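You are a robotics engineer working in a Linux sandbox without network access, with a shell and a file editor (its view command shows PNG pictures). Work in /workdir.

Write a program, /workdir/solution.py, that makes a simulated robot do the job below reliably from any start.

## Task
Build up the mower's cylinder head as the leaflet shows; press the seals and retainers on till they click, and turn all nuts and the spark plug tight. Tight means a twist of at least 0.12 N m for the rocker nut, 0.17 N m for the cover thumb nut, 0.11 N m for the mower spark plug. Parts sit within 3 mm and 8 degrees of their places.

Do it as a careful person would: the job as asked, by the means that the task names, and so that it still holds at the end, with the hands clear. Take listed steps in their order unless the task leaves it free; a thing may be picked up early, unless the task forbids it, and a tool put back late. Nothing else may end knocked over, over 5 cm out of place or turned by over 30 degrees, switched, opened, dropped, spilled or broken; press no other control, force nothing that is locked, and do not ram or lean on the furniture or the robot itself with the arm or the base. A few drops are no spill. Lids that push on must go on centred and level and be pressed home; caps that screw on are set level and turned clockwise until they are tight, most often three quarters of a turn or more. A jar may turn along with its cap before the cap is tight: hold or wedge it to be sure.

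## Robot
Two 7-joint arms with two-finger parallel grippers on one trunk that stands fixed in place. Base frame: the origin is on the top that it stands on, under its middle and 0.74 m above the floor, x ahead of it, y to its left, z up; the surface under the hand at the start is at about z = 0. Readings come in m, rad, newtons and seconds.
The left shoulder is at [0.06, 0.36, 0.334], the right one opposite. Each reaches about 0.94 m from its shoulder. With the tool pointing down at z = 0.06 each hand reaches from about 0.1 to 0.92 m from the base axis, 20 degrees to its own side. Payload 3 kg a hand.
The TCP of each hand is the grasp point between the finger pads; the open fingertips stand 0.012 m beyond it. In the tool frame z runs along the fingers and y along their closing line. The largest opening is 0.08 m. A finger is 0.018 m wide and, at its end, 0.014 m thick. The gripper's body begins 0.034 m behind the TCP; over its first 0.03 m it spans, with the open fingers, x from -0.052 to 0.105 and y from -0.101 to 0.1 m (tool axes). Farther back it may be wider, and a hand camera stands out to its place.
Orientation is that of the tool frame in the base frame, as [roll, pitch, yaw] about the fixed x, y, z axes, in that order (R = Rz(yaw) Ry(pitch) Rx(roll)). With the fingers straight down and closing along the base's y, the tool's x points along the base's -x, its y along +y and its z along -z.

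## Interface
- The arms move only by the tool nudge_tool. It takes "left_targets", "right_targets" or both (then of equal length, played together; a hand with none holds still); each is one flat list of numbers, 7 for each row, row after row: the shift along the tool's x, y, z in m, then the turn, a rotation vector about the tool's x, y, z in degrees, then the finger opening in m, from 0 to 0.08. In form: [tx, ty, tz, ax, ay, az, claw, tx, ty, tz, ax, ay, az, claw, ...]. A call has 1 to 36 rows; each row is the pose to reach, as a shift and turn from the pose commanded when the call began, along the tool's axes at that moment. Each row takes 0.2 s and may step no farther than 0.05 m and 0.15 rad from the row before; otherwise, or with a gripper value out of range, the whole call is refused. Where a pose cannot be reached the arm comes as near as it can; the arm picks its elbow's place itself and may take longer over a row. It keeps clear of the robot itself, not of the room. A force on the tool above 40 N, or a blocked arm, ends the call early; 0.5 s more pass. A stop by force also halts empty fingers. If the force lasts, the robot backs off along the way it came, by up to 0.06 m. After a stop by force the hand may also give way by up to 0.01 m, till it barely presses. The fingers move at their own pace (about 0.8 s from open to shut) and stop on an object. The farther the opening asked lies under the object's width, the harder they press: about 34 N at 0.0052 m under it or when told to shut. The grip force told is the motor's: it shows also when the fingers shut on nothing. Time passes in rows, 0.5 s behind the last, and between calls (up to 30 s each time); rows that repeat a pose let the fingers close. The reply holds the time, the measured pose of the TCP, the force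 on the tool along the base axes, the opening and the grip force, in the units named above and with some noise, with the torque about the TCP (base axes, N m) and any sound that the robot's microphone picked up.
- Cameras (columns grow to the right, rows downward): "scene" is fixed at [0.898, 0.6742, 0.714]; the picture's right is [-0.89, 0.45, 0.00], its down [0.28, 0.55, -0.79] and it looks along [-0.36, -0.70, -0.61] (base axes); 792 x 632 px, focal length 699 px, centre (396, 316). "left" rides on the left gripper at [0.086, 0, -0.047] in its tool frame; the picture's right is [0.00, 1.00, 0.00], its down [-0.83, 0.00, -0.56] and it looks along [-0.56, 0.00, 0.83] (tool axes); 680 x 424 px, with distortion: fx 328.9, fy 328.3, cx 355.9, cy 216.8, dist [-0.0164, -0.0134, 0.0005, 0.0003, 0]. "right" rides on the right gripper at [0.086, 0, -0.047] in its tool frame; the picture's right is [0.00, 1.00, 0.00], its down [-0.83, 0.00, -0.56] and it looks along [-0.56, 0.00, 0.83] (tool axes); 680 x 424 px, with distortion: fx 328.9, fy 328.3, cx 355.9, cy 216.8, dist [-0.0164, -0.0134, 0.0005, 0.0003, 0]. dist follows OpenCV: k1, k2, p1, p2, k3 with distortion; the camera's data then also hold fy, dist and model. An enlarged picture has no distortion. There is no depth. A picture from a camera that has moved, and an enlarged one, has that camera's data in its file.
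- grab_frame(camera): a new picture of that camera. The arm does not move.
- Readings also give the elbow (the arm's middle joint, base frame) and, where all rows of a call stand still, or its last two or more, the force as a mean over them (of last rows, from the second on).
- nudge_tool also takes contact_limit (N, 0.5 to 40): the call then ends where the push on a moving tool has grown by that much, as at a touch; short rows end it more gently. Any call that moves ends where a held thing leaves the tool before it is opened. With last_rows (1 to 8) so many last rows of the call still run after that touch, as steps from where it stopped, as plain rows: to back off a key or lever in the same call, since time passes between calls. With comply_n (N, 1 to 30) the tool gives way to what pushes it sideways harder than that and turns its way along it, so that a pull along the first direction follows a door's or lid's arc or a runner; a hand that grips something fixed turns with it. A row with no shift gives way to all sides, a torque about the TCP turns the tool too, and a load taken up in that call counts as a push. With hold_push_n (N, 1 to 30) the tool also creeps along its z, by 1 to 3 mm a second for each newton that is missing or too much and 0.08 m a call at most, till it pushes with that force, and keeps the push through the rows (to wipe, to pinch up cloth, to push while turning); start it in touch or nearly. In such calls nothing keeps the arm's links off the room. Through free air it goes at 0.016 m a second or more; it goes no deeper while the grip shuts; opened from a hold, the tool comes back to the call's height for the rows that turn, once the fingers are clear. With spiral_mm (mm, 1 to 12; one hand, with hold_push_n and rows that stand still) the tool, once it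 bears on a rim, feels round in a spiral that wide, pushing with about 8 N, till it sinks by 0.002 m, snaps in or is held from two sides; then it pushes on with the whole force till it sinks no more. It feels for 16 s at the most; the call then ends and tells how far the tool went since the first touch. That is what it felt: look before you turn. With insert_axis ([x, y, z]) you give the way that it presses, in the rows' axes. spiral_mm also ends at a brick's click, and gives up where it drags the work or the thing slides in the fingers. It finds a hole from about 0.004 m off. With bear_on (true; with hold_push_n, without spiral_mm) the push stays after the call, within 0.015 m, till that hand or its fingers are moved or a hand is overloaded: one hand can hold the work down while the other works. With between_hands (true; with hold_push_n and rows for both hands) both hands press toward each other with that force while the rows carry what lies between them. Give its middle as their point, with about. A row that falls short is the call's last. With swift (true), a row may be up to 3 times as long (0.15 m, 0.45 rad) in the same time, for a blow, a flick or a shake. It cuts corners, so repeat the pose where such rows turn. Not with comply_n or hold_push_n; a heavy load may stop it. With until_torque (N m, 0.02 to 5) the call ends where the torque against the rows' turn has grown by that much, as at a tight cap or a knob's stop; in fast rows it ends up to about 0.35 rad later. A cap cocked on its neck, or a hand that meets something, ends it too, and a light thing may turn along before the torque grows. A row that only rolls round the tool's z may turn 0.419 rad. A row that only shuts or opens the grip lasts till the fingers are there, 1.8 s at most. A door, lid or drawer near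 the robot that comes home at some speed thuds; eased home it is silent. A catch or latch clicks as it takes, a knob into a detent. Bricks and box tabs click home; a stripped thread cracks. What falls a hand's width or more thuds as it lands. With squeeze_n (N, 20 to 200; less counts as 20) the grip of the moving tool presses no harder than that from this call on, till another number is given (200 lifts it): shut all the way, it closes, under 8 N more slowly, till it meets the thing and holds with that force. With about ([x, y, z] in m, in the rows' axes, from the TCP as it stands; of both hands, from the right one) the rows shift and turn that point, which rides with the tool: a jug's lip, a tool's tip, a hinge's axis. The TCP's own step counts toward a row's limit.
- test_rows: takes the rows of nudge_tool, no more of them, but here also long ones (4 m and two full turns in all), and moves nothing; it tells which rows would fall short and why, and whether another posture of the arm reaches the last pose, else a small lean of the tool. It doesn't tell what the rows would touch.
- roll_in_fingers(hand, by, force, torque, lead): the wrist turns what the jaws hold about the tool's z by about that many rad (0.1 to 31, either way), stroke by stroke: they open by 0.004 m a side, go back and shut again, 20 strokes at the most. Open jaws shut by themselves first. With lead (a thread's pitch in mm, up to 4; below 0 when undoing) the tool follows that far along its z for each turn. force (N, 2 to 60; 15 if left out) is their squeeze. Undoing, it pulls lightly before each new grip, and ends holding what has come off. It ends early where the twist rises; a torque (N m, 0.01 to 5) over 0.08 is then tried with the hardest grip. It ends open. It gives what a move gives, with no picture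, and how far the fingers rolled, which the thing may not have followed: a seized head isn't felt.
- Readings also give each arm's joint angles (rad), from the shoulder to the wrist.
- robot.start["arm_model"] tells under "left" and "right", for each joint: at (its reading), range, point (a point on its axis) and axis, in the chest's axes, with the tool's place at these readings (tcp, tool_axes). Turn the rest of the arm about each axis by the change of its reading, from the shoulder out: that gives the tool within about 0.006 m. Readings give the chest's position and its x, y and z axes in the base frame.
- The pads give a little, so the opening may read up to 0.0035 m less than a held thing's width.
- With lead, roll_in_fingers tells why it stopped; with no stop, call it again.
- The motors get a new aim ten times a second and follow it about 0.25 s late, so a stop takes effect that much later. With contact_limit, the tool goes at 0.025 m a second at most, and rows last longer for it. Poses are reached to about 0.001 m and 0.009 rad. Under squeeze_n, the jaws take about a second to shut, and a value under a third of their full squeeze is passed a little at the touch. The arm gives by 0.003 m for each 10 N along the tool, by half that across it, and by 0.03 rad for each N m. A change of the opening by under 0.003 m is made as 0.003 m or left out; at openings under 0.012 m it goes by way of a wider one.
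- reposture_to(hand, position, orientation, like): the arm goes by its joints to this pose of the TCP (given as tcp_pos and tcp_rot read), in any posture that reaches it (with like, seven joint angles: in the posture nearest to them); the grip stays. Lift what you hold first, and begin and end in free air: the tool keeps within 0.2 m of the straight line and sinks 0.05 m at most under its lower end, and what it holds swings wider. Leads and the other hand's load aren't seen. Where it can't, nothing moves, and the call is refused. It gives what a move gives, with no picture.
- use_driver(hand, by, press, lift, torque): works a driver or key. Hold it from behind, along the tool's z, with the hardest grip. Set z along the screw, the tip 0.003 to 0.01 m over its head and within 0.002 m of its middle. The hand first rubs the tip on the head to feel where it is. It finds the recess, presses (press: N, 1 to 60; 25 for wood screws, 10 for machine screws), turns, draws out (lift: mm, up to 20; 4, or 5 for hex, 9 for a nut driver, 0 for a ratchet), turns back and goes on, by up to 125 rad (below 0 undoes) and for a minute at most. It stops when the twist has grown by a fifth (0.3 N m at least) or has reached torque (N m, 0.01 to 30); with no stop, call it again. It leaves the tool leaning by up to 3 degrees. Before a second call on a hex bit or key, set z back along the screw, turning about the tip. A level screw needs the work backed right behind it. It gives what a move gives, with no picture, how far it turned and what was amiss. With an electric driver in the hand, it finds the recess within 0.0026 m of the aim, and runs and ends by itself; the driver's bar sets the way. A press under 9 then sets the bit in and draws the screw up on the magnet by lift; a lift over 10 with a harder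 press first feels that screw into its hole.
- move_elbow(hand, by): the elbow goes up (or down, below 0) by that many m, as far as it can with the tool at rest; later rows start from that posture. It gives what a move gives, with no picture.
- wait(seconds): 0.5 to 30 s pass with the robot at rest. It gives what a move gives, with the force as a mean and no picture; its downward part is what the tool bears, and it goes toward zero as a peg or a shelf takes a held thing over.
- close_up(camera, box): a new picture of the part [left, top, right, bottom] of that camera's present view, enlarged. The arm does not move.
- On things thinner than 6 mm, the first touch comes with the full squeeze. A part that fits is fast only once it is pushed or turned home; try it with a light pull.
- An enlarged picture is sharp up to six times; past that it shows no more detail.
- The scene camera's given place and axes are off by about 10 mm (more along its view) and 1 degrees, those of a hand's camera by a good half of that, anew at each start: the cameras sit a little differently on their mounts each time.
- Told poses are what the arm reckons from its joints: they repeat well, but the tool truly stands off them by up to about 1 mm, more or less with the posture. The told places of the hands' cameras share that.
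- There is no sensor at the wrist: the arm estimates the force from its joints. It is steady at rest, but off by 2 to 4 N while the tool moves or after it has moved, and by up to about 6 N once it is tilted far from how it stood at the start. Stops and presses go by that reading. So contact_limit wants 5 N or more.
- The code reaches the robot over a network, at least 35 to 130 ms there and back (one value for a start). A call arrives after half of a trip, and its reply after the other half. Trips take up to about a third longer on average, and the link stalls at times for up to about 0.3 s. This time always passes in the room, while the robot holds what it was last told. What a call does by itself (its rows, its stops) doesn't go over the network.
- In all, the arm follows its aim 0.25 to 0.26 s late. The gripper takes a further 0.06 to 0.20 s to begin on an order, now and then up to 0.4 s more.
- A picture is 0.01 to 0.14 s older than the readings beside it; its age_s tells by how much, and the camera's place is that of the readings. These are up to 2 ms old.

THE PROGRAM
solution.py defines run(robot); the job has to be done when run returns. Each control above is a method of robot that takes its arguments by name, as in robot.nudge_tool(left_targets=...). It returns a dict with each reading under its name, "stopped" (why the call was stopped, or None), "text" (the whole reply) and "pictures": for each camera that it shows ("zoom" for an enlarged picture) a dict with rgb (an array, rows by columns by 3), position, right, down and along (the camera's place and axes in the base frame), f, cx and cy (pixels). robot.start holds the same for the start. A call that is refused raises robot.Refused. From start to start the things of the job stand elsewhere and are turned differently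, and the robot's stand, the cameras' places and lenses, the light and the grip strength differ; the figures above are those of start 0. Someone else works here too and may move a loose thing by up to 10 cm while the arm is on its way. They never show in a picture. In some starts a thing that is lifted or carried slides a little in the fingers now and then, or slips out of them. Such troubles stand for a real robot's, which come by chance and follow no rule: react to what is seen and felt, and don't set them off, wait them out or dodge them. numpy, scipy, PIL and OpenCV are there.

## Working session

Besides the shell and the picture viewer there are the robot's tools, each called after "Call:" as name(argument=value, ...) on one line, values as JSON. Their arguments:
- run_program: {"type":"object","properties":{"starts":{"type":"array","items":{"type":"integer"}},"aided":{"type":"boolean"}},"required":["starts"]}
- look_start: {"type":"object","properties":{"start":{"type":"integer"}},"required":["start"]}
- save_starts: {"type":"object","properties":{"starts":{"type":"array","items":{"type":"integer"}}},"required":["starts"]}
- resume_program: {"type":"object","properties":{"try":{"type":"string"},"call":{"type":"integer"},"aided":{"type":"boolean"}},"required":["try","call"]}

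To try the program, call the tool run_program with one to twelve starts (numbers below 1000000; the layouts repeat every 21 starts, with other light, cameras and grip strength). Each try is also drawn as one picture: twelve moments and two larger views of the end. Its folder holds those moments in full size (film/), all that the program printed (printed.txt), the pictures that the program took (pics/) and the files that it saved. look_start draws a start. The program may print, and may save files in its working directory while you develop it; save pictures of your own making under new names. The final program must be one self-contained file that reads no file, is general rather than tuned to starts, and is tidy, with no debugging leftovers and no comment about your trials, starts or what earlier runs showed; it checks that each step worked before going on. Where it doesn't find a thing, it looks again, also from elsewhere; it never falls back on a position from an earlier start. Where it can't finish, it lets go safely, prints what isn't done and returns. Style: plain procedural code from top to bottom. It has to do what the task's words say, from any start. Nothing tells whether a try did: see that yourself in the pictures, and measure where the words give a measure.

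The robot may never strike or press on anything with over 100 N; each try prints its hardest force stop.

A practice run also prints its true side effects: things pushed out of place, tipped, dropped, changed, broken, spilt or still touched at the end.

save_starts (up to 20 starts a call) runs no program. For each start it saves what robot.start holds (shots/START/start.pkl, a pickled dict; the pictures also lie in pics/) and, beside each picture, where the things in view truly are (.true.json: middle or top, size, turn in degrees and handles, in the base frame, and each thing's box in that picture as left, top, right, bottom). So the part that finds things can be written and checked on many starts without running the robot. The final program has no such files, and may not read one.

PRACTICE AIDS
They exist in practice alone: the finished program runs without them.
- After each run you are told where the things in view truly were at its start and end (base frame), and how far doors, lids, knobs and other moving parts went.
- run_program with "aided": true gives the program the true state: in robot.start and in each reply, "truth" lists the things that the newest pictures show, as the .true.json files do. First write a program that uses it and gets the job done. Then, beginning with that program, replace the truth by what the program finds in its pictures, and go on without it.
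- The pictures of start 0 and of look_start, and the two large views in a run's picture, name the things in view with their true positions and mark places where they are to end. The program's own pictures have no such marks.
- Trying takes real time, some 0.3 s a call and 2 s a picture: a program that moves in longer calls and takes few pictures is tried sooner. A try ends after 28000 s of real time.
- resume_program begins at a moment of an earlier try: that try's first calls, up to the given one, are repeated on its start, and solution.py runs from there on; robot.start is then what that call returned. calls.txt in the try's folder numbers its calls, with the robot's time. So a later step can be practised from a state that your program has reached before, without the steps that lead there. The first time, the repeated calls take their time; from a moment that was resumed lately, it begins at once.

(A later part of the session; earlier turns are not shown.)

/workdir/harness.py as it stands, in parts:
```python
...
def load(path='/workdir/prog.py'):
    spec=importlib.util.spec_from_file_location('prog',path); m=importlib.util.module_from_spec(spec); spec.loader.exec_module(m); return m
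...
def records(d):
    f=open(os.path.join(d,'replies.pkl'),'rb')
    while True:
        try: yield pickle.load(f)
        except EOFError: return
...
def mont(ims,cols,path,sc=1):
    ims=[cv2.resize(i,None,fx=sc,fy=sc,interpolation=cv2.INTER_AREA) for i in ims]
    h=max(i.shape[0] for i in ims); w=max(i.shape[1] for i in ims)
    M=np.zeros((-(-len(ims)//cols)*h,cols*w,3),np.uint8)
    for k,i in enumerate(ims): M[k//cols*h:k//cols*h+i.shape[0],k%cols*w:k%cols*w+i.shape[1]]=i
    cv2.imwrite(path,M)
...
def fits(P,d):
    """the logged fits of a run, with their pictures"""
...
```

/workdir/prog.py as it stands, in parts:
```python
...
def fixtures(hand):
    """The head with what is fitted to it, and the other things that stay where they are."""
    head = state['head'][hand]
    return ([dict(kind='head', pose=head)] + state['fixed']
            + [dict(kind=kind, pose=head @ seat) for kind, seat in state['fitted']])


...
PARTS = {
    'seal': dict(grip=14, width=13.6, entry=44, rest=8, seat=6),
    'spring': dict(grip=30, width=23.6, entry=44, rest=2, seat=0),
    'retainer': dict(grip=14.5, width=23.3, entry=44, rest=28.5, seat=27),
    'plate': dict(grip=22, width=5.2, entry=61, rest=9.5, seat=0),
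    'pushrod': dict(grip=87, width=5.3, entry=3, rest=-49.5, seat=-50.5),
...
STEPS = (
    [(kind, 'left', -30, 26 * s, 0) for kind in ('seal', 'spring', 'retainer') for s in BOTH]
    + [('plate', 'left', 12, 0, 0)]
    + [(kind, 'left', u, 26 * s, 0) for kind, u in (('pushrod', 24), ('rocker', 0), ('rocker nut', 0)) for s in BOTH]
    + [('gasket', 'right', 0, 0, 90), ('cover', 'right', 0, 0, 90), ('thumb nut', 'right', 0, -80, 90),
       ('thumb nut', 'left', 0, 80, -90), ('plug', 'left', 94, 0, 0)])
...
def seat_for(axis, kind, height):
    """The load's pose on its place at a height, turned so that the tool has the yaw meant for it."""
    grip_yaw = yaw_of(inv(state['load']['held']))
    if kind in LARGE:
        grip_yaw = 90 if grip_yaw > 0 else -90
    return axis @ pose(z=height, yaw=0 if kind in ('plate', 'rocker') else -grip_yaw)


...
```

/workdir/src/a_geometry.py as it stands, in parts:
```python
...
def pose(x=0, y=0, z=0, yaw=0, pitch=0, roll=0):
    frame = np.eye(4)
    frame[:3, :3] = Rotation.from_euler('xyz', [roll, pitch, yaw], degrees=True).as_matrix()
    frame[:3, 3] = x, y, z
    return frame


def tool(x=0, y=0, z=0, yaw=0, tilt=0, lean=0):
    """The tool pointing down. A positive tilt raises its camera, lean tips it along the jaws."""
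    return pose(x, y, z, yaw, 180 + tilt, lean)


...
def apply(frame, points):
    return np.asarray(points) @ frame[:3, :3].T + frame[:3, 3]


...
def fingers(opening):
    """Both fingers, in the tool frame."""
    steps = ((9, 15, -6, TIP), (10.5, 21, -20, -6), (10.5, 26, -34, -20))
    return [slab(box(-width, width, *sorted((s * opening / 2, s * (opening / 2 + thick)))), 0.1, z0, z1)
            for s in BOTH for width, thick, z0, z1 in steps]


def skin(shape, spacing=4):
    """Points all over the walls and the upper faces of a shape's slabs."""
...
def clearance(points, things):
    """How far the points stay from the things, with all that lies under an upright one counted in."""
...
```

```bash
cd /workdir; ls runs/031_start37/pics | wc -l; ls runs/031_start37/pics | sort -n | tail -5; df -h /workdir | tail -1; du -sh runs; cat > picr.py <<'E'
"""montage of the pictures in a run's logged replies"""
import sys,cv2,harness
d,lo,hi=sys.argv[1],int(sys.argv[2]),int(sys.argv[3]); cols=int(sys.argv[4]) if len(sys.argv)>4 else 4; n=0; ims=[]
for nm,kw,r in harness.records('runs/'+d):
    if nm=='start' or 'refused' in r: continue
    n+=1
    if lo<=n<=hi and nm in('grab_frame','close_up'):
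        im=cv2.imdecode(list(r['pictures'].values())[0]['rgb'],1)[:,:,::-1].copy(); im=cv2.resize(im,(680,424)); cv2.putText(im,str(n),(4,30),0,1.1,(0,255,255),3); ims.append(im)
harness.mont(ims,cols,'pics/a.png',2.6/cols); print(len(ims))
E
python3 picr.py 031_start37 483 520 4
```

```text
588
916_zoom.png
919_zoom.json
919_zoom.png
920_scene.json
920_scene.png
/dev/vda        252G  8.8G   73G  11% /
6.8G	runs
17
```

View /workdir/pics/a.png

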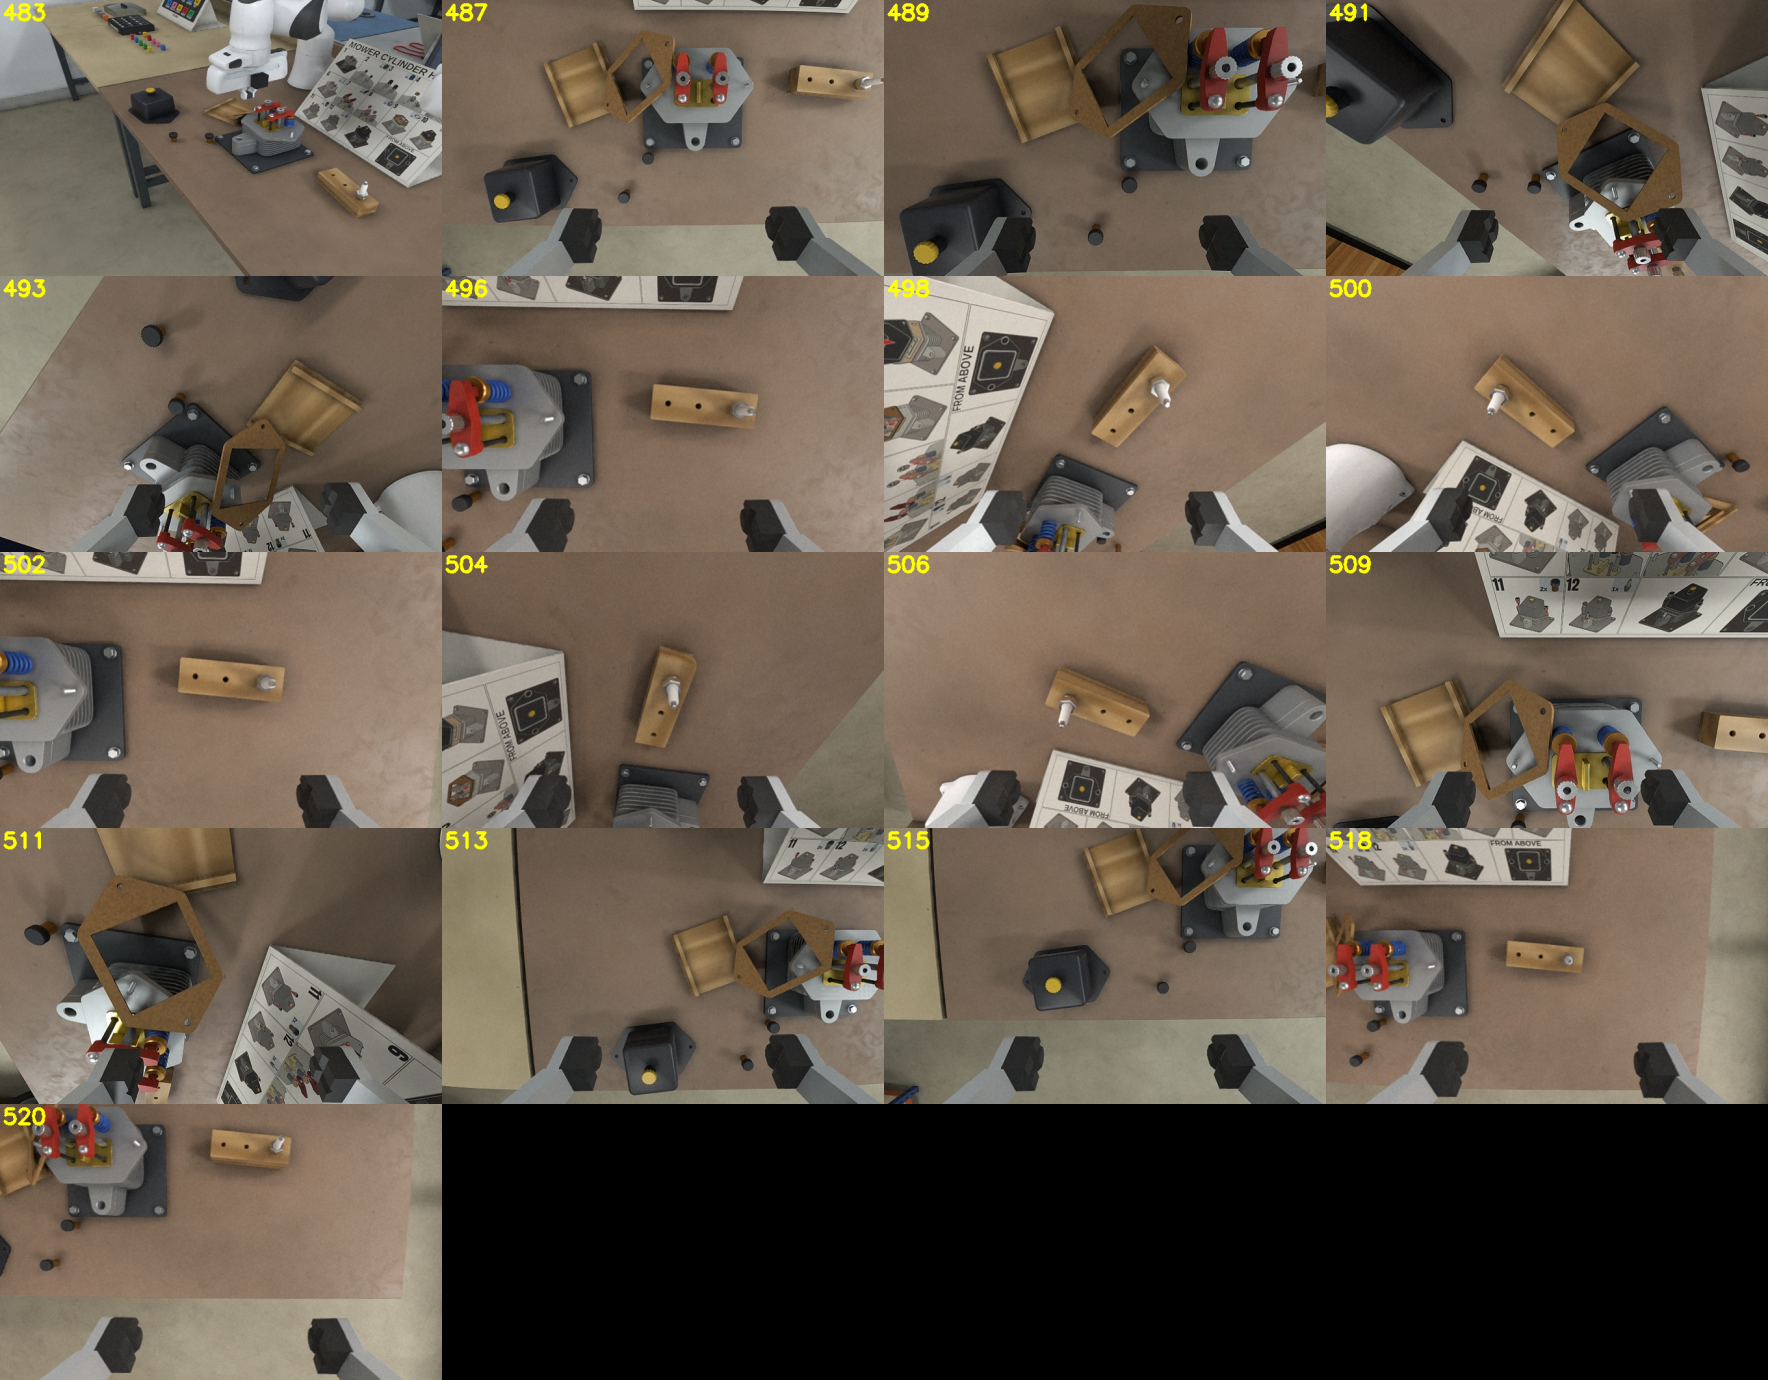

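```bash
cd /workdir; cat > t34.py <<'E'
import harness,pickle,sys,numpy as np,glob,time,cv2
P=harness.load(); S=P.state; P.note=P.seen=lambda *a:0
def groups(d,kinds):
    F=[f for f in harness.fits(P,d) if f['tag']=='examine' and f['kind'] in kinds]; G=[]
    for f in F:
        if G and f['kind']==G[-1][0]['kind'] and np.allclose(f['frame'],G[-1][0]['frame']) and f['shot']['call']-G[-1][-1]['shot']['call']<5 and len(G[-1])<3: G[-1].append(f)
        else: G.append([f])
    return G
if __name__=='__main__':
    out=[]
    for d in sorted(glob.glob('runs/0*')):
        try: L=open(d+'/log.txt').read()
        except OSError: continue
        if not any('examined '+k in L for k in P.LARGE): continue
        try: G=groups(d,P.LARGE)
        except Exception as e: print(d,e); continue
        for g in G[:14]:
            tr=[l.split('0.0]')[-1] for l in L.split('\n') if ' examine ' in l and int(l.split()[0])==g[-1]['shot']['call']][:1]
            print(len(out),d,g[0]['kind'],g[-1]['shot']['call'],len(g),g[0]['frame'][:3,3].round(),tr)
            out.append(g)
    pickle.dump(out,open('L34.pkl','wb'))
E
python3 t34.py
```

```text
0 runs/027_start17 gasket 646 1 [ 269. -393.    5.] [' [[([317, -375, 18], 111.0, 0, [16, 20])]]']
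1 runs/027_start17 gasket 650 2 [ 317. -377.    5.] [' [[([317, -375, 18], 111.0, 0, [16, 20])]]']
2 runs/027_start19 gasket 744 3 [ 415. -251.    6.] [' [[([401, -246, 18], 96.0, 0, [16, 20])]]']
3 runs/027_start19 gasket 750 3 [ 402. -246.    6.] [' [[([401, -246, 18], 96.0, 0, [16, 20])]]']
4 runs/027_start19 gasket 766 3 [ 342. -256.    6.] [' [[([401, -246, 18], 96.0, 0, [16, 20])]]']
5 runs/027_start19 gasket 773 3 [ 393. -242.    6.] [' [[([401, -246, 18], 96.0, 0, [16, 20])]]']
6 runs/027_start19 gasket 789 3 [ 343. -253.    6.] [' [[([404, -245, 18], 96.0, 0, [16, 20])]]']
7 runs/027_start19 gasket 796 3 [ 442. -250.    6.] [' [[([404, -245, 18], 96.0, 0, [16, 20])]]']
8 runs/027_start19 gasket 802 3 [ 405. -246.    6.] [' [[([404, -245, 18], 96.0, 0, [16, 20])]]']
9 runs/028_start18 gasket 447 2 [ 344. -310.    5.] [' [[([394, -313, 18], 85.0, 0, [16, 20])]]']
10 runs/028_start18 gasket 453 3 [ 394. -313.   15.] [' [[([394, -313, 18], 85.0, 0, [16, 20])]]']
11 runs/028_start18 cover 472 3 [ 605. -336.    0.] [' [[([605, -334, 49], 88.0, 0, [0, 97])]]']
12 runs/028_start26 cover 448 3 [ 605. -385.    1.] [' [[([604, -385, 49], 79.0, 0, [0, 97])]]']
13 runs/028_start85 cover 441 3 [472.  37.  85.] [' [[([568, -258, 49], 90.0, 0, [0, 97])]]']
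14 runs/028_start85 cover 448 3 [ 571. -261.    0.] [' [[([568, -258, 49], 90.0, 0, [0, 97])]]']
15 runs/028_start85 cover 457 3 [ 567. -258.    0.] [' [[([568, -258, 49], 90.0, 0, [0, 97])]]']
16 runs/028_start85 cover 491 3 [ 605. -410.    0.] [' [[([605, -411, 49], 90.0, 0, [0, 97])]]']
17 runs/029_start24 gasket 424 3 [ 409. -245.    5.] [' [[([411, -164, 12], 89.0, 6, [0, 25])]]']
18 runs/029_start24 gasket 430 3 [ 417. -267.    5.] [' [[([411, -164, 12], 89.0, 6, [0, 25])]]']
19 runs/029_start24 gasket 447 3 [ 409. -243.    5.] [' [[([411, -163, 12], 89.0, 6, [0, 24])]]']
20 runs/029_start24 gasket 453 3 [ 418. -269.    5.] [' [[([411, -163, 12], 89.0, 6, [0, 24])]]']
21 runs/029_start24 gasket 469 3 [ 362. -164.    0.] [' [[([411, -163, 12], 89.0, 6, [0, 24])]]']
22 runs/029_start24 gasket 476 3 [ 411. -163.    0.] [' [[([411, -163, 12], 89.0, 6, [0, 24])]]']
23 runs/029_start24 cover 497 3 [ 605. -385.    0.] [' [[([605, -384, 49], 115.0, 0, [0, 97])]]']
24 runs/029_start31 cover 442 3 [ 605. -385.    1.] [' [[([604, -384, 49], 81.0, 0, [0, 97])]]']
25 runs/029_start33 cover 444 3 [ 605. -435.    1.] [' [[([606, -435, 49], 79.0, 0, [0, 97])]]']
26 runs/029_start36 gasket 515 3 [ 410. -170.    0.] [' [[([410, -170, 18], 90.0, 0, [16, 20])]]']
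27 runs/029_start36 gasket 529 3 [ 399. -168.    0.] [' [[([412, -170, 18], 90.0, 0, [16, 20])]]']
28 runs/029_start36 cover 551 3 [ 605. -285.    0.] [' [[([606, -285, 49], 72.0, 0, [0, 97])]]']
29 runs/029_start40 gasket 469 3 [ 350. -252.    6.] [' [[([400, -247, 18], 96.0, 0, [16, 20])]]']
30 runs/029_start40 gasket 476 3 [ 391. -244.    6.] [' [[([400, -247, 18], 96.0, 0, [16, 20])]]']
31 runs/029_start40 cover 509 3 [ 592. -371.    1.] [' [[([585, -368, 49], 85.0, 0, [0, 97])]]']
32 runs/029_start40 cover 515 3 [ 586. -368.    1.] [' [[([585, -368, 49], 85.0, 0, [0, 97])]]']
33 runs/031_start100 gasket 432 3 [399. 150.   1.] [' [[([414, -54, 104], 90.0, 0, [102, 106])]]']
34 runs/031_start100 gasket 438 3 [322. -38.   1.] [' [[([414, -54, 104], 90.0, 0, [102, 106])]]']
35 runs/031_start100 gasket 445 3 [403. 191.   1.] [' [[([414, -54, 104], 90.0, 0, [102, 106])]]']
36 runs/031_start100 gasket 447 1 [442. -38.   1.] [' [[([414, -54, 104], 90.0, 0, [102, 106])]]']
37 runs/031_start100 gasket 451 1 [ 402. -102.    0.] [' [[([414, -54, 104], 90.0, 0, [102, 106])]]']
38 runs/031_start100 gasket 470 3 [ 411. -272.    0.] [' [[([414, -54, 104], 90.0, 0, [102, 106])]]']
39 runs/031_start100 gasket 489 3 [ 413. -271.    0.] [' [[([414, -54, 104], 90.0, 0, [102, 106])]]']
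40 runs/031_start100 gasket 501 1 [ 426. -122.    0.] [' [[([414, -54, 104], 90.0, 0, [102, 106])]]']
41 runs/031_start100 gasket 503 1 [408. -66.   0.] [' [[([414, -54, 104], 90.0, 0, [102, 106])]]']
42 runs/031_start100 gasket 506 1 [ 425. -103.    0.] [' [[([414, -54, 104], 90.0, 0, [102, 106])]]']
43 runs/031_start100 gasket 509 1 [419. -85.   0.] [' [[([414, -54, 104], 90.0, 0, [102, 106])]]']
44 runs/031_start100 gasket 512 1 [411. -77.   0.] [' [[([414, -54, 104], 90.0, 0, [102, 106])]]']
45 runs/031_start100 gasket 515 1 [ 423. -100.    0.] [' [[([414, -54, 104], 90.0, 0, [102, 106])]]']
46 runs/031_start100 gasket 518 1 [410. -71.   0.] [' [[([414, -54, 104], 90.0, 0, [102, 106])]]']
47 runs/031_start102 cover 480 3 [ 605. -335.    0.] [' [[([605, -336, 49], 88.0, 0, [0, 97])]]']
48 runs/031_start105 cover 485 3 [ 606. -392.    0.] [' [[([613, -405, 49], 104.0, 0, [0, 97])]]']
49 runs/031_start105 cover 491 3 [ 612. -405.    0.] [' [[([613, -405, 49], 104.0, 0, [0, 97])]]']
50 runs/031_start106 cover 437 3 [ 605. -384.    0.] [' [[([605, -386, 49], 89.0, 0, [0, 97])]]']
51 runs/031_start108 cover 425 3 [ 605. -385.    0.] [' [[([604, -385, 49], 115.0, 0, [0, 97])]]']
52 runs/031_start110 cover 461 3 [ 605. -384.    0.] [' [[([605, -385, 49], 79.0, 0, [0, 97])]]']
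53 runs/031_start37 gasket 493 3 [ 462. -181.    1.] [' [[([397, -164, 64], 127.0, 37, [-2, 130])]]']
54 runs/031_start37 gasket 500 3 [398. 150.  -0.] [' [[([397, -164, 64], 127.0, 37, [-2, 130])]]']
55 runs/031_start37 gasket 506 3 [401. 190.  -0.] [' [[([397, -164, 64], 127.0, 37, [-2, 130])]]']
56 runs/031_start37 gasket 511 2 [ 319. -102.    1.] [' [[([397, -164, 64], 127.0, 37, [-2, 130])]]']
57 runs/031_start37 gasket 527 3 [ 400. -191.    1.] [' [[([397, -164, 64], 127.0, 37, [-2, 130])]]']
58 runs/031_start37 gasket 534 3 [404. 197.  -0.] [' [[([397, -164, 64], 127.0, 37, [-2, 130])]]']
59 runs/031_start37 gasket 540 3 [401. 156.  -0.] [' [[([397, -164, 64], 127.0, 37, [-2, 130])]]']
60 runs/031_start37 gasket 544 1 [ 436. -145.    1.] [' [[([397, -164, 64], 127.0, 37, [-2, 130])]]']
61 runs/031_start37 gasket 560 3 [ 405. -191.    1.] [' [[([397, -164, 64], 127.0, 37, [-2, 130])]]']
62 runs/031_start37 gasket 567 3 [400. 156.  -0.] [' [[([397, -164, 64], 127.0, 37, [-2, 130])]]']
63 runs/031_start37 gasket 570 1 [ 444. -144.    1.] [' [[([397, -164, 64], 127.0, 37, [-2, 130])]]']
64 runs/031_start37 gasket 577 3 [404. 197.  -0.] [' [[([397, -164, 64], 127.0, 37, [-2, 130])]]']
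65 runs/031_start37 gasket 592 3 [ 325. -159.    1.] [' [[([397, -164, 64], 127.0, 37, [-2, 130])]]']
66 runs/031_start37 gasket 599 3 [ 358. -199.    1.] [' [[([397, -164, 64], 127.0, 37, [-2, 130])]]']
```

```bash
cd /workdir; cat > t35.py <<'E'
import glob,re,collections,numpy as np
D=collections.defaultdict(list); SL=collections.defaultdict(list); N=collections.Counter(); per={}
for d in sorted(glob.glob('runs/0*')):
    if int(d[5:8])<25: continue
    try: L=open(d+'/log.txt').read().split('\n')
    except OSError: continue
    kind=None; ev=[]; last=None
    for l in L:
        m=re.match(r'\s*(\d+)\s+(\d+)\s+\d+ (.*)',l)
        if not m: continue
        t=m.group(3)
        m=re.match(r'shut ([a-z ]+) ',t)
        if m: kind=m.group(1); N[kind]+=1; looks=0
        if t.startswith('TROUBLE') and ('left the tool' in t or 'not in the hand' in t):
            r=re.search(r'row (\d+)',t); D[kind].append((r.group(1) if r else '-')+('c' if looks else 'l')); ev.append('DROP '+kind)
        m=re.match(r'in hand ([a-z ]+) (\S+) \[(.*?)\] \[(.*?)\]',t)
        if m:
            looks+=1; sh=np.array(m.group(3).split(),float); ro=np.array(m.group(4).split(),float)
            if abs(sh[2])>2.3 or np.linalg.norm(ro)>3.5: SL[m.group(1)].append('%d:%.0f/%.0f'%(looks,sh[2],np.linalg.norm(ro))); ev.append('slide '+m.group(1))
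    print(d[5:],ev)
for k in N: print(k,N[k],'drops',D[k],'slides',SL[k])
E
python3 t35.py | cut -c1-330
```

```text
026_start0 []
027_start14 []
027_start16 []
027_start17 ['slide retainer', 'DROP retainer', 'DROP rocker nut']
027_start19 ['DROP gasket', 'DROP gasket']
028_start18 ['DROP gasket']
028_start26 []
028_start34 ['slide spring']
028_start85 ['slide plug']
029_start21 ['slide rocker nut']
029_start23 ['slide spring', 'slide pushrod']
029_start24 ['DROP gasket']
029_start31 []
029_start33 []
029_start35 ['slide rocker', 'slide cover']
029_start36 ['slide plate', 'DROP rocker nut', 'DROP rocker nut', 'slide gasket']
029_start40 ['slide retainer', 'DROP gasket', 'DROP cover']
030_start25 []
030_start27 ['slide spring', 'DROP retainer', 'DROP retainer', 'slide rocker nut', 'slide rocker nut']
030_start28 []
030_start29 []
030_start30 ['slide rocker nut']
030_start32 ['DROP seal', 'DROP pushrod', 'DROP rocker', 'slide rocker']
030_start37 ['DROP seal', 'slide spring', 'slide pushrod']
030_start38 ['slide retainer', 'slide pushrod', 'slide cover']
031_start100 ['DROP gasket']
031_start101 []
031_start102 []
031_start103 ['slide spring', 'slide plug']
031_start105 ['DROP rocker', 'DROP cover']
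031_start106 []
031_start107 []
031_start108 []
031_start109 ['slide cover']
031_start110 ['slide seal']
031_start27 ['DROP seal', 'slide spring', 'slide retainer', 'DROP rocker', 'slide rocker nut', 'slide rocker nut']
031_start37 ['DROP plate', 'slide pushrod', 'DROP gasket']
retainer 87 drops ['-l', '-l', '-l'] slides ['1:4/1', '2:-2/1', '1:-3/0', '2:-2/2']
seal 86 drops ['6c', '10c', '12c'] slides ['1:-3/0']
pushrod 74 drops ['-l'] slides ['1:-4/0', '3:-3/1', '2:-8/1', '2:-7/0']
plate 43 drops ['-l'] slides ['1:-3/2']
rocker 80 drops ['13c', '10c', '-l'] slides ['2:-8/1', '1:-4/0']
plug 37 drops [] slides ['2:-3/1', '2:-3/1']
spring 80 drops [] slides ['2:-3/1', '1:3/3', '2:3/5', '2:2/4', '1:6/3', '2:2/5']
thumb nut 75 drops [] slides []
cover 44 drops ['-l', '4c'] slides ['2:-4/2', '1:-3/4', '1:-4/3']
rocker nut 84 drops ['-l', '-l', '-l'] slides ['1:0/4', '2:-3/6', '1:0/4', '2:1/4', '1:-0/4', '2:-0/4']
gasket 41 drops ['-l', '-l', '-l', '7c', '-l', '10c', '8c'] slides ['1:10/10']
```

```bash
cd /workdir; for d in runs/02[6-9]* runs/03*; do echo "$d $(grep -E 'plan gasket|shut gasket|in hand gasket|TROUBLE.*(gasket|right hand)|DONE gasket' $d/log.txt | cut -c18- | sed -E 's/plan gasket/| P/; s/shut gasket/S/; s/in hand gasket/H/; s/TROUBLE.*/DROP/; s/DONE gasket.*/OK/' | head -14 | tr '\n' ' ')"; done | cut -c6-330
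```

```text
026_start0 
027_start14 
027_start16 
027_start17  | P 111.02 0.00 23.90  S 10.90 26.60 [0.2 0.3 -0.3]  H 0.85 [0.1 0.0 -0.1] [0.0 0.2 0.0]  | P 110.49 0.14 23.90  S 10.90 26.70 [-0.3 -0.4 -0.3]  H 0.86 [0.2 0.2 0.4] [0.1 -0.1 0.1] 
027_start19  | P 96.29 0.00 23.90  S 10.90 36.60 [-0.1 -0.0 0.2]  H 0.92 [0.0 0.1 0.5] [0.2 0.2 0.0]  | P 96.30 0.38 23.90  S 10.90 37.00 [-0.2 -0.4 -0.2]  DROP  | P 96.30 0.44 23.90  S 10.90 36.50 [-0.6 -0.1 0.4]  DROP  | P 96.28 0.33 23.90  S 10.90 36.90 [0.4 -0.6 0.0]  H 0.88 [-0.1 0.4 0.8] [-0.3 -0.0 0.2] 
028_start18  | P 85.38 0.00 23.90  S 10.70 33.10 [0.0 -0.5 -0.4]  DROP  | P 84.92 0.73 23.90  S 10.70 32.90 [0.0 -0.4 0.2]  H 0.91 [0.2 0.2 -0.4] [0.5 -0.1 -0.3]  H 0.97 [0.2 0.6 -0.8] [0.5 -0.3 -0.4]  OK 
028_start26  | P 77.09 0.00 23.90  S 10.60 38.10 [-0.2 -0.2 -0.2]  H 0.95 [-0.1 -0.3 -0.5] [-0.2 0.1 0.2]  H 0.95 [0.0 -0.3 -0.8] [-0.2 -0.1 0.2]  OK 
028_start34  | P 92.97 0.00 23.90  S 10.90 28.60 [0.3 0.3 0.4]  H 0.91 [-0.1 0.2 -0.3] [0.0 0.1 -0.2]  H 0.97 [0.0 0.7 -0.9] [0.2 -0.2 -0.3]  OK 
028_start85  | P 97.07 0.00 23.90  S 10.90 28.20 [0.4 -0.1 -0.1]  H 0.93 [0.4 -0.6 0.1] [0.3 0.4 0.4]  H 0.89 [0.3 -0.6 -0.3] [0.1 0.1 0.4]  OK 
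029_start21  | P 100.74 5.00 23.90  S 10.80 32.00 [0.2 0.1 -0.0]  H 0.96 [0.1 0.1 -0.1] [-0.4 0.2 -0.1]  H 0.95 [0.2 0.7 -0.6] [0.1 -0.3 -0.2]  OK 
029_start23  | P -80.08 0.00 23.90  S 10.70 43.30 [-0.2 -0.0 -0.2]  H 0.95 [-0.1 0.8 -0.7] [-0.2 -0.1 0.5]  H 0.97 [0.1 -0.1 -1.2] [-0.7 0.3 0.2]  OK 
029_start24  | P 90.26 0.00 23.90  S 10.90 26.90 [0.7 0.1 0.1]  H 0.90 [-0.1 -0.4 -0.2] [0.1 0.1 0.3]  DROP  | P -0.24 1.28 23.90  S 7.30 26.80 [-0.2 -0.2 -0.6]  DROP  | P 89.33 6.36 23.90  S 10.90 26.60 [0.2 0.1 0.3]  H 0.94 [-0.1 -0.5 0.4] [0.1 -0.5 0.1]  H 0.86 [-0.0 -0.3 0.0] [0.2 -0.3 0.1]  OK 
029_start31  | P 83.17 0.00 23.90  S 10.80 25.70 [-0.2 0.3 0.5]  H 0.90 [-0.5 -0.1 -0.0] [0.2 0.2 -0.2]  H 0.88 [-0.4 -0.1 -0.6] [-0.2 -0.1 -0.2]  OK 
029_start33  | P 95.49 0.00 23.90  S 10.90 37.30 [0.1 -0.5 -0.3]  H 0.95 [-0.4 0.1 -0.2] [0.0 0.1 -0.4]  H 0.93 [-0.4 0.2 -0.5] [-0.2 0.0 -0.4]  OK 
029_start35  | P -77.21 0.00 23.90  S 10.50 42.00 [-0.3 -0.3 -0.0]  H 0.90 [0.5 -0.7 -0.1] [-0.5 -0.0 -0.3]  H 0.95 [-0.2 1.2 -1.0] [0.2 0.1 -0.4]  OK 
029_start36  | P 89.95 3.36 23.90  DROP  | P 90.18 7.55 23.90  S 10.80 32.90 [-0.1 -0.1 -0.2]  H 0.63 [-0.3 0.4 9.8] [1.1 -9.8 -0.5]  H 0.60 [-0.0 0.6 0.3] [0.7 0.1 -0.3]  OK 
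029_start40  | P 96.11 0.00 23.90  S 10.90 33.40 [-0.1 -0.2 0.2]  DROP  | P 96.17 0.24 23.90  S 10.90 34.10 [0.2 -0.2 0.4]  H 0.96 [0.0 0.4 0.9] [0.1 -0.4 -0.2]  H 0.91 [0.1 0.6 0.4] [0.5 -0.0 -0.3]  OK 
030_start25  | P 56.54 0.00 23.90  S 10.70 41.70 [0.0 0.3 0.2]  H 0.92 [0.1 0.2 0.6] [0.2 0.2 -0.2]  H 0.93 [-0.0 0.4 0.3] [-0.1 0.0 -0.3]  OK 
030_start27  | P 58.10 0.00 23.90  S 10.90 29.90 [0.1 0.5 -0.0]  H 0.88 [-0.2 -0.3 -0.3] [0.0 0.1 0.3]  H 0.91 [-0.0 -0.0 -0.9] [-0.1 -0.2 0.3]  OK 
030_start28  | P -84.64 0.00 23.90  S 10.80 26.60 [-0.4 -0.3 -0.5]  H 0.87 [-0.2 0.0 -0.1] [-0.4 -0.2 -0.0]  H 0.97 [0.4 0.1 -0.6] [-0.1 0.2 -0.1]  OK 
030_start29  | P 111.01 0.00 23.90  S 11.00 30.90 [-0.3 -0.2 0.4]  H 0.93 [0.1 -0.1 0.2] [0.5 0.2 0.1]  H 0.89 [0.2 0.1 -0.8] [-0.1 -0.2 0.0]  OK 
030_start30  | P 107.50 10.00 23.90  S 11.20 23.70 [0.1 -0.2 -0.3]  H 0.86 [0.3 -0.3 0.3] [0.2 0.4 0.4]  H 0.91 [0.5 -0.1 -0.5] [-0.3 -0.0 0.1]  OK 
030_start32 
030_start37  | P 109.74 0.00 23.90  S 10.90 33.30 [0.0 -0.3 0.1]  H 0.86 [-0.2 0.3 0.1] [0.1 0.2 -0.3]  H 0.95 [-0.1 0.4 -0.2] [-0.1 -0.1 -0.3]  OK 
030_start38  | P 110.69 0.00 23.90  S 10.50 40.30 [0.1 0.5 -0.1]  H 0.87 [-0.3 0.2 0.2] [0.5 0.2 -0.1]  H 0.90 [0.2 0.7 -0.7] [-0.0 -0.2 -0.6]  OK 
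031_start100  | P 109.74 0.00 23.90  S 10.70 40.90 [-0.0 -0.3 -0.4]  H 0.97 [-0.3 -0.1 -0.3] [0.2 0.2 -0.0]  DROP  DROP  DROP  DROP  DROP  DROP  DROP  DROP  DROP  DROP 
031_start101  | P 110.63 0.00 23.90  S 10.90 30.80 [0.2 0.1 -0.4]  H 0.91 [-0.3 -0.0 -0.0] [0.2 0.2 -0.3]  H 0.92 [-0.3 0.4 -0.6] [-0.1 -0.1 -0.4]  OK 
031_start102  | P 85.69 0.00 23.90  S 10.90 33.30 [0.4 -0.3 -0.6]  H 0.94 [-0.1 -0.1 -0.4] [0.2 0.2 -0.0]  H 0.87 [0.2 0.5 -1.0] [0.4 -0.3 -0.3]  OK 
031_start103  | P 96.29 0.00 23.90  S 10.80 43.10 [0.3 0.3 0.4]  H 0.96 [-0.0 -0.3 -0.3] [0.0 0.2 -0.2]  H 0.95 [-0.0 -0.2 -0.7] [-0.1 -0.0 -0.4]  OK 
031_start105  | P 100.99 5.00 23.90  S 10.90 33.70 [0.4 -0.1 -0.4]  H 0.89 [0.1 -0.8 -0.3] [-0.1 0.3 0.2]  H 0.92 [-0.0 -0.5 -0.8] [-0.4 0.0 0.1]  OK  DROP 
031_start106  | P 96.31 0.00 23.90  S 10.70 31.70 [-0.0 0.0 0.3]  H 0.88 [-0.3 -0.4 -0.6] [0.2 0.2 -0.0]  H 0.95 [-0.3 -0.2 -1.2] [-0.1 -0.2 -0.1]  OK 
031_start107  | P -80.24 0.00 23.90  S 10.90 27.40 [0.3 -0.1 -0.3]  H 0.89 [0.1 -0.4 -0.3] [-0.5 0.1 -0.3]  H 0.94 [-0.2 0.6 -0.9] [-0.0 0.2 -0.2]  OK 
031_start108  | P 89.92 0.00 23.90  S 11.00 30.90 [-0.1 -0.3 -0.0]  H 0.90 [-0.0 0.4 -0.2] [0.2 0.0 -0.1]  H 0.94 [-0.0 0.6 -0.4] [0.1 -0.1 -0.2]  OK 
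031_start109  | P 56.48 0.00 23.90  S 10.60 44.30 [-0.0 0.7 -0.3]  H 0.90 [-0.1 -0.1 -0.0] [0.3 0.3 0.1]  H 0.95 [0.0 -0.0 -0.5] [0.1 -0.1 0.1]  OK 
031_start110  | P 77.40 0.00 23.90  S 10.90 24.60 [-0.1 0.0 0.3]  H 0.93 [0.1 -0.5 -0.3] [0.3 0.1 0.4]  H 0.92 [0.3 -0.4 -0.8] [-0.0 -0.3 0.5]  OK 
031_start27  | P 58.07 0.00 23.90  S 10.90 29.60 [0.5 0.5 0.3]  H 0.86 [-0.1 -0.2 -0.3] [-0.0 0.0 0.4]  H 0.93 [0.0 -0.0 -0.8] [-0.2 -0.2 0.4]  OK 
031_start37  | P 109.90 0.00 23.90  S 10.90 33.20 [-0.5 0.0 0.1]  H 0.86 [-0.1 -0.0 0.3] [0.3 0.3 0.0]  DROP  DROP  DROP  DROP 
```

```bash
cd /workdir; cat > t36.py <<'E'
import harness,numpy as np
from numpy.linalg import inv
P=harness.load(); S=P.state
S.update(head={'right':P.pose(415,40,85)},fixed=[dict(kind='leaflet',pose=P.pose(290,-50,0,0,63))],fitted=[(k,P.pose(u,v,P.PARTS[k]['seat'])) for k,h,u,v,y in P.STEPS[:13]])
F=P.fixtures('right'); axis=S['head']['right']@P.pose(0,0,0,90)
for strip,s in ((1,1),(-1,1),(1,-1)):
  for along in (0,12):
    for lean,deep in ((0,0),(0,7),(5,4),(10,0),(10,7),(15,7),(15,9),(25,7)):
        g=P.tool(54*strip,along,12.5-12-lean/8-deep,90*s,lean=-lean*strip*s)@P.pose(z=-12)
        S['load']=dict(held=inv(g))
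        T=P.seat_for(axis,'gasket',23)@g
        nh=[f for f in F if f['kind']!='leaflet']
        print(strip,s,along,lean,deep,'tcp',(T[:3,3]-axis[:3,3]).round(1),'z axis',T[:3,2].round(2),'palm %.1f'%P.clearance(P.apply(T,P.PALM),F),'fingers shut %.1f open %.1f'%tuple(P.clearance(P.apply(T,P.skin(P.fingers(w),2)),F) for w in (11,24)))
E
python3 t36.py
```

```text
1 1 0 0 0 tcp [54.   0.  35.5] z axis [ 0.  0. -1.] palm 0.5 fingers shut 6.1 open 5.0
1 1 0 0 7 tcp [54.   0.  28.5] z axis [ 0.  0. -1.] palm 0.0 fingers shut 6.1 open 0.0
1 1 0 5 4 tcp [55.   0.  30.8] z axis [-0.09  0.   -1.  ] palm 0.4 fingers shut 6.2 open 2.6
1 1 0 10 0 tcp [56.1  0.  34.1] z axis [-0.17  0.   -0.98] palm 7.2 fingers shut 7.3 open 6.7
1 1 0 10 7 tcp [56.1  0.  27.1] z axis [-0.17  0.   -0.98] palm 1.5 fingers shut 6.4 open 1.2
1 1 0 15 7 tcp [57.1  0.  26.2] z axis [-0.26  0.   -0.97] palm 5.1 fingers shut 6.8 open 2.8
1 1 0 15 9 tcp [57.1  0.  24.2] z axis [-0.26  0.   -0.97] palm 3.1 fingers shut 6.8 open 1.1
1 1 0 25 7 tcp [59.1  0.  24.3] z axis [-0.42  0.   -0.91] palm 12.3 fingers shut 7.2 open 5.0
1 1 12 0 0 tcp [54.  12.  35.5] z axis [ 0.  0. -1.] palm 0.5 fingers shut 0.0 open 0.0
1 1 12 0 7 tcp [54.  12.  28.5] z axis [ 0.  0. -1.] palm 0.0 fingers shut 0.0 open 0.0
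1 1 12 5 4 tcp [55.  12.  30.8] z axis [-0.09  0.   -1.  ] palm 0.1 fingers shut 0.0 open 0.0
1 1 12 10 0 tcp [56.1 12.  34.1] z axis [-0.17  0.   -0.98] palm 7.0 fingers shut 0.0 open 0.0
1 1 12 10 7 tcp [56.1 12.  27.1] z axis [-0.17  0.   -0.98] palm 1.1 fingers shut 0.0 open 0.0
1 1 12 15 7 tcp [57.1 12.  26.2] z axis [-0.26  0.   -0.97] palm 4.3 fingers shut 0.2 open 0.0
1 1 12 15 9 tcp [57.1 12.  24.2] z axis [-0.26  0.   -0.97] palm 3.3 fingers shut 0.2 open 0.0
1 1 12 25 7 tcp [59.1 12.  24.3] z axis [-0.42  0.   -0.91] palm 11.3 fingers shut 4.0 open 0.0
-1 1 0 0 0 tcp [-54.    0.   35.5] z axis [ 0.  0. -1.] palm 0.5 fingers shut 4.0 open 4.0
-1 1 0 0 7 tcp [-54.    0.   28.5] z axis [ 0.  0. -1.] palm 0.0 fingers shut 3.0 open 2.9
-1 1 0 5 4 tcp [-55.    0.   30.8] z axis [ 0.09  0.   -1.  ] palm 0.3 fingers shut 2.8 open 2.9
-1 1 0 10 0 tcp [-56.1   0.   34.1] z axis [ 0.17  0.   -0.98] palm 7.1 fingers shut 4.8 open 4.4
-1 1 0 10 7 tcp [-56.1   0.   27.1] z axis [ 0.17  0.   -0.98] palm 1.4 fingers shut 2.8 open 2.9
-1 1 0 15 7 tcp [-57.1   0.   26.2] z axis [ 0.26  0.   -0.97] palm 4.8 fingers shut 3.1 open 2.9
-1 1 0 15 9 tcp [-57.1   0.   24.2] z axis [ 0.26  0.   -0.97] palm 3.1 fingers shut 3.1 open 2.9
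-1 1 0 25 7 tcp [-59.1   0.   24.3] z axis [ 0.42  0.   -0.91] palm 8.6 fingers shut 4.6 open 4.2
-1 1 12 0 0 tcp [-54.   12.   35.5] z axis [ 0.  0. -1.] palm 0.5 fingers shut 0.0 open 0.0
-1 1 12 0 7 tcp [-54.   12.   28.5] z axis [ 0.  0. -1.] palm 0.0 fingers shut 0.0 open 0.0
-1 1 12 5 4 tcp [-55.   12.   30.8] z axis [ 0.09  0.   -1.  ] palm 0.3 fingers shut 0.0 open 0.0
-1 1 12 10 0 tcp [-56.1  12.   34.1] z axis [ 0.17  0.   -0.98] palm 7.1 fingers shut 0.0 open 0.0
-1 1 12 10 7 tcp [-56.1  12.   27.1] z axis [ 0.17  0.   -0.98] palm 1.2 fingers shut 0.0 open 0.0
-1 1 12 15 7 tcp [-57.1  12.   26.2] z axis [ 0.26  0.   -0.97] palm 4.8 fingers shut 0.0 open 0.0
-1 1 12 15 9 tcp [-57.1  12.   24.2] z axis [ 0.26  0.   -0.97] palm 2.8 fingers shut 0.0 open 0.0
-1 1 12 25 7 tcp [-59.1  12.   24.3] z axis [ 0.42  0.   -0.91] palm 8.6 fingers shut 0.0 open 0.0
1 -1 0 0 0 tcp [-54.    0.   35.5] z axis [ 0.  0. -1.] palm 0.5 fingers shut 4.0 open 4.0
1 -1 0 0 7 tcp [-54.    0.   28.5] z axis [ 0.  0. -1.] palm 0.0 fingers shut 3.0 open 2.9
1 -1 0 5 4 tcp [-55.    0.   30.8] z axis [ 0.09  0.   -1.  ] palm 0.3 fingers shut 2.8 open 2.9
1 -1 0 10 0 tcp [-56.1   0.   34.1] z axis [ 0.17  0.   -0.98] palm 7.1 fingers shut 4.8 open 4.4
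1 -1 0 10 7 tcp [-56.1   0.   27.1] z axis [ 0.17  0.   -0.98] palm 1.4 fingers shut 2.8 open 2.9
1 -1 0 15 7 tcp [-57.1   0.   26.2] z axis [ 0.26  0.   -0.97] palm 4.8 fingers shut 3.1 open 2.9
1 -1 0 15 9 tcp [-57.1   0.   24.2] z axis [ 0.26  0.   -0.97] palm 3.1 fingers shut 3.1 open 2.9
1 -1 0 25 7 tcp [-59.1   0.   24.3] z axis [ 0.42  0.   -0.91] palm 8.6 fingers shut 4.6 open 4.2
1 -1 12 0 0 tcp [-54.  -12.   35.5] z axis [ 0.  0. -1.] palm 0.5 fingers shut 0.0 open 0.0
1 -1 12 0 7 tcp [-54.  -12.   28.5] z axis [ 0.  0. -1.] palm 0.0 fingers shut 0.0 open 0.0
1 -1 12 5 4 tcp [-55.  -12.   30.8] z axis [ 0.09  0.   -1.  ] palm 0.3 fingers shut 0.0 open 0.0
1 -1 12 10 0 tcp [-56.1 -12.   34.1] z axis [ 0.17  0.   -0.98] palm 7.1 fingers shut 0.0 open 0.0
1 -1 12 10 7 tcp [-56.1 -12.   27.1] z axis [ 0.17  0.   -0.98] palm 1.2 fingers shut 0.0 open 0.0
1 -1 12 15 7 tcp [-57.1 -12.   26.2] z axis [ 0.26  0.   -0.97] palm 4.8 fingers shut 0.0 open 0.0
1 -1 12 15 9 tcp [-57.1 -12.   24.2] z axis [ 0.26  0.   -0.97] palm 2.8 fingers shut 0.0 open 0.0
1 -1 12 25 7 tcp [-59.1 -12.   24.3] z axis [ 0.42  0.   -0.91] palm 8.6 fingers shut 0.0 open 0.0
```

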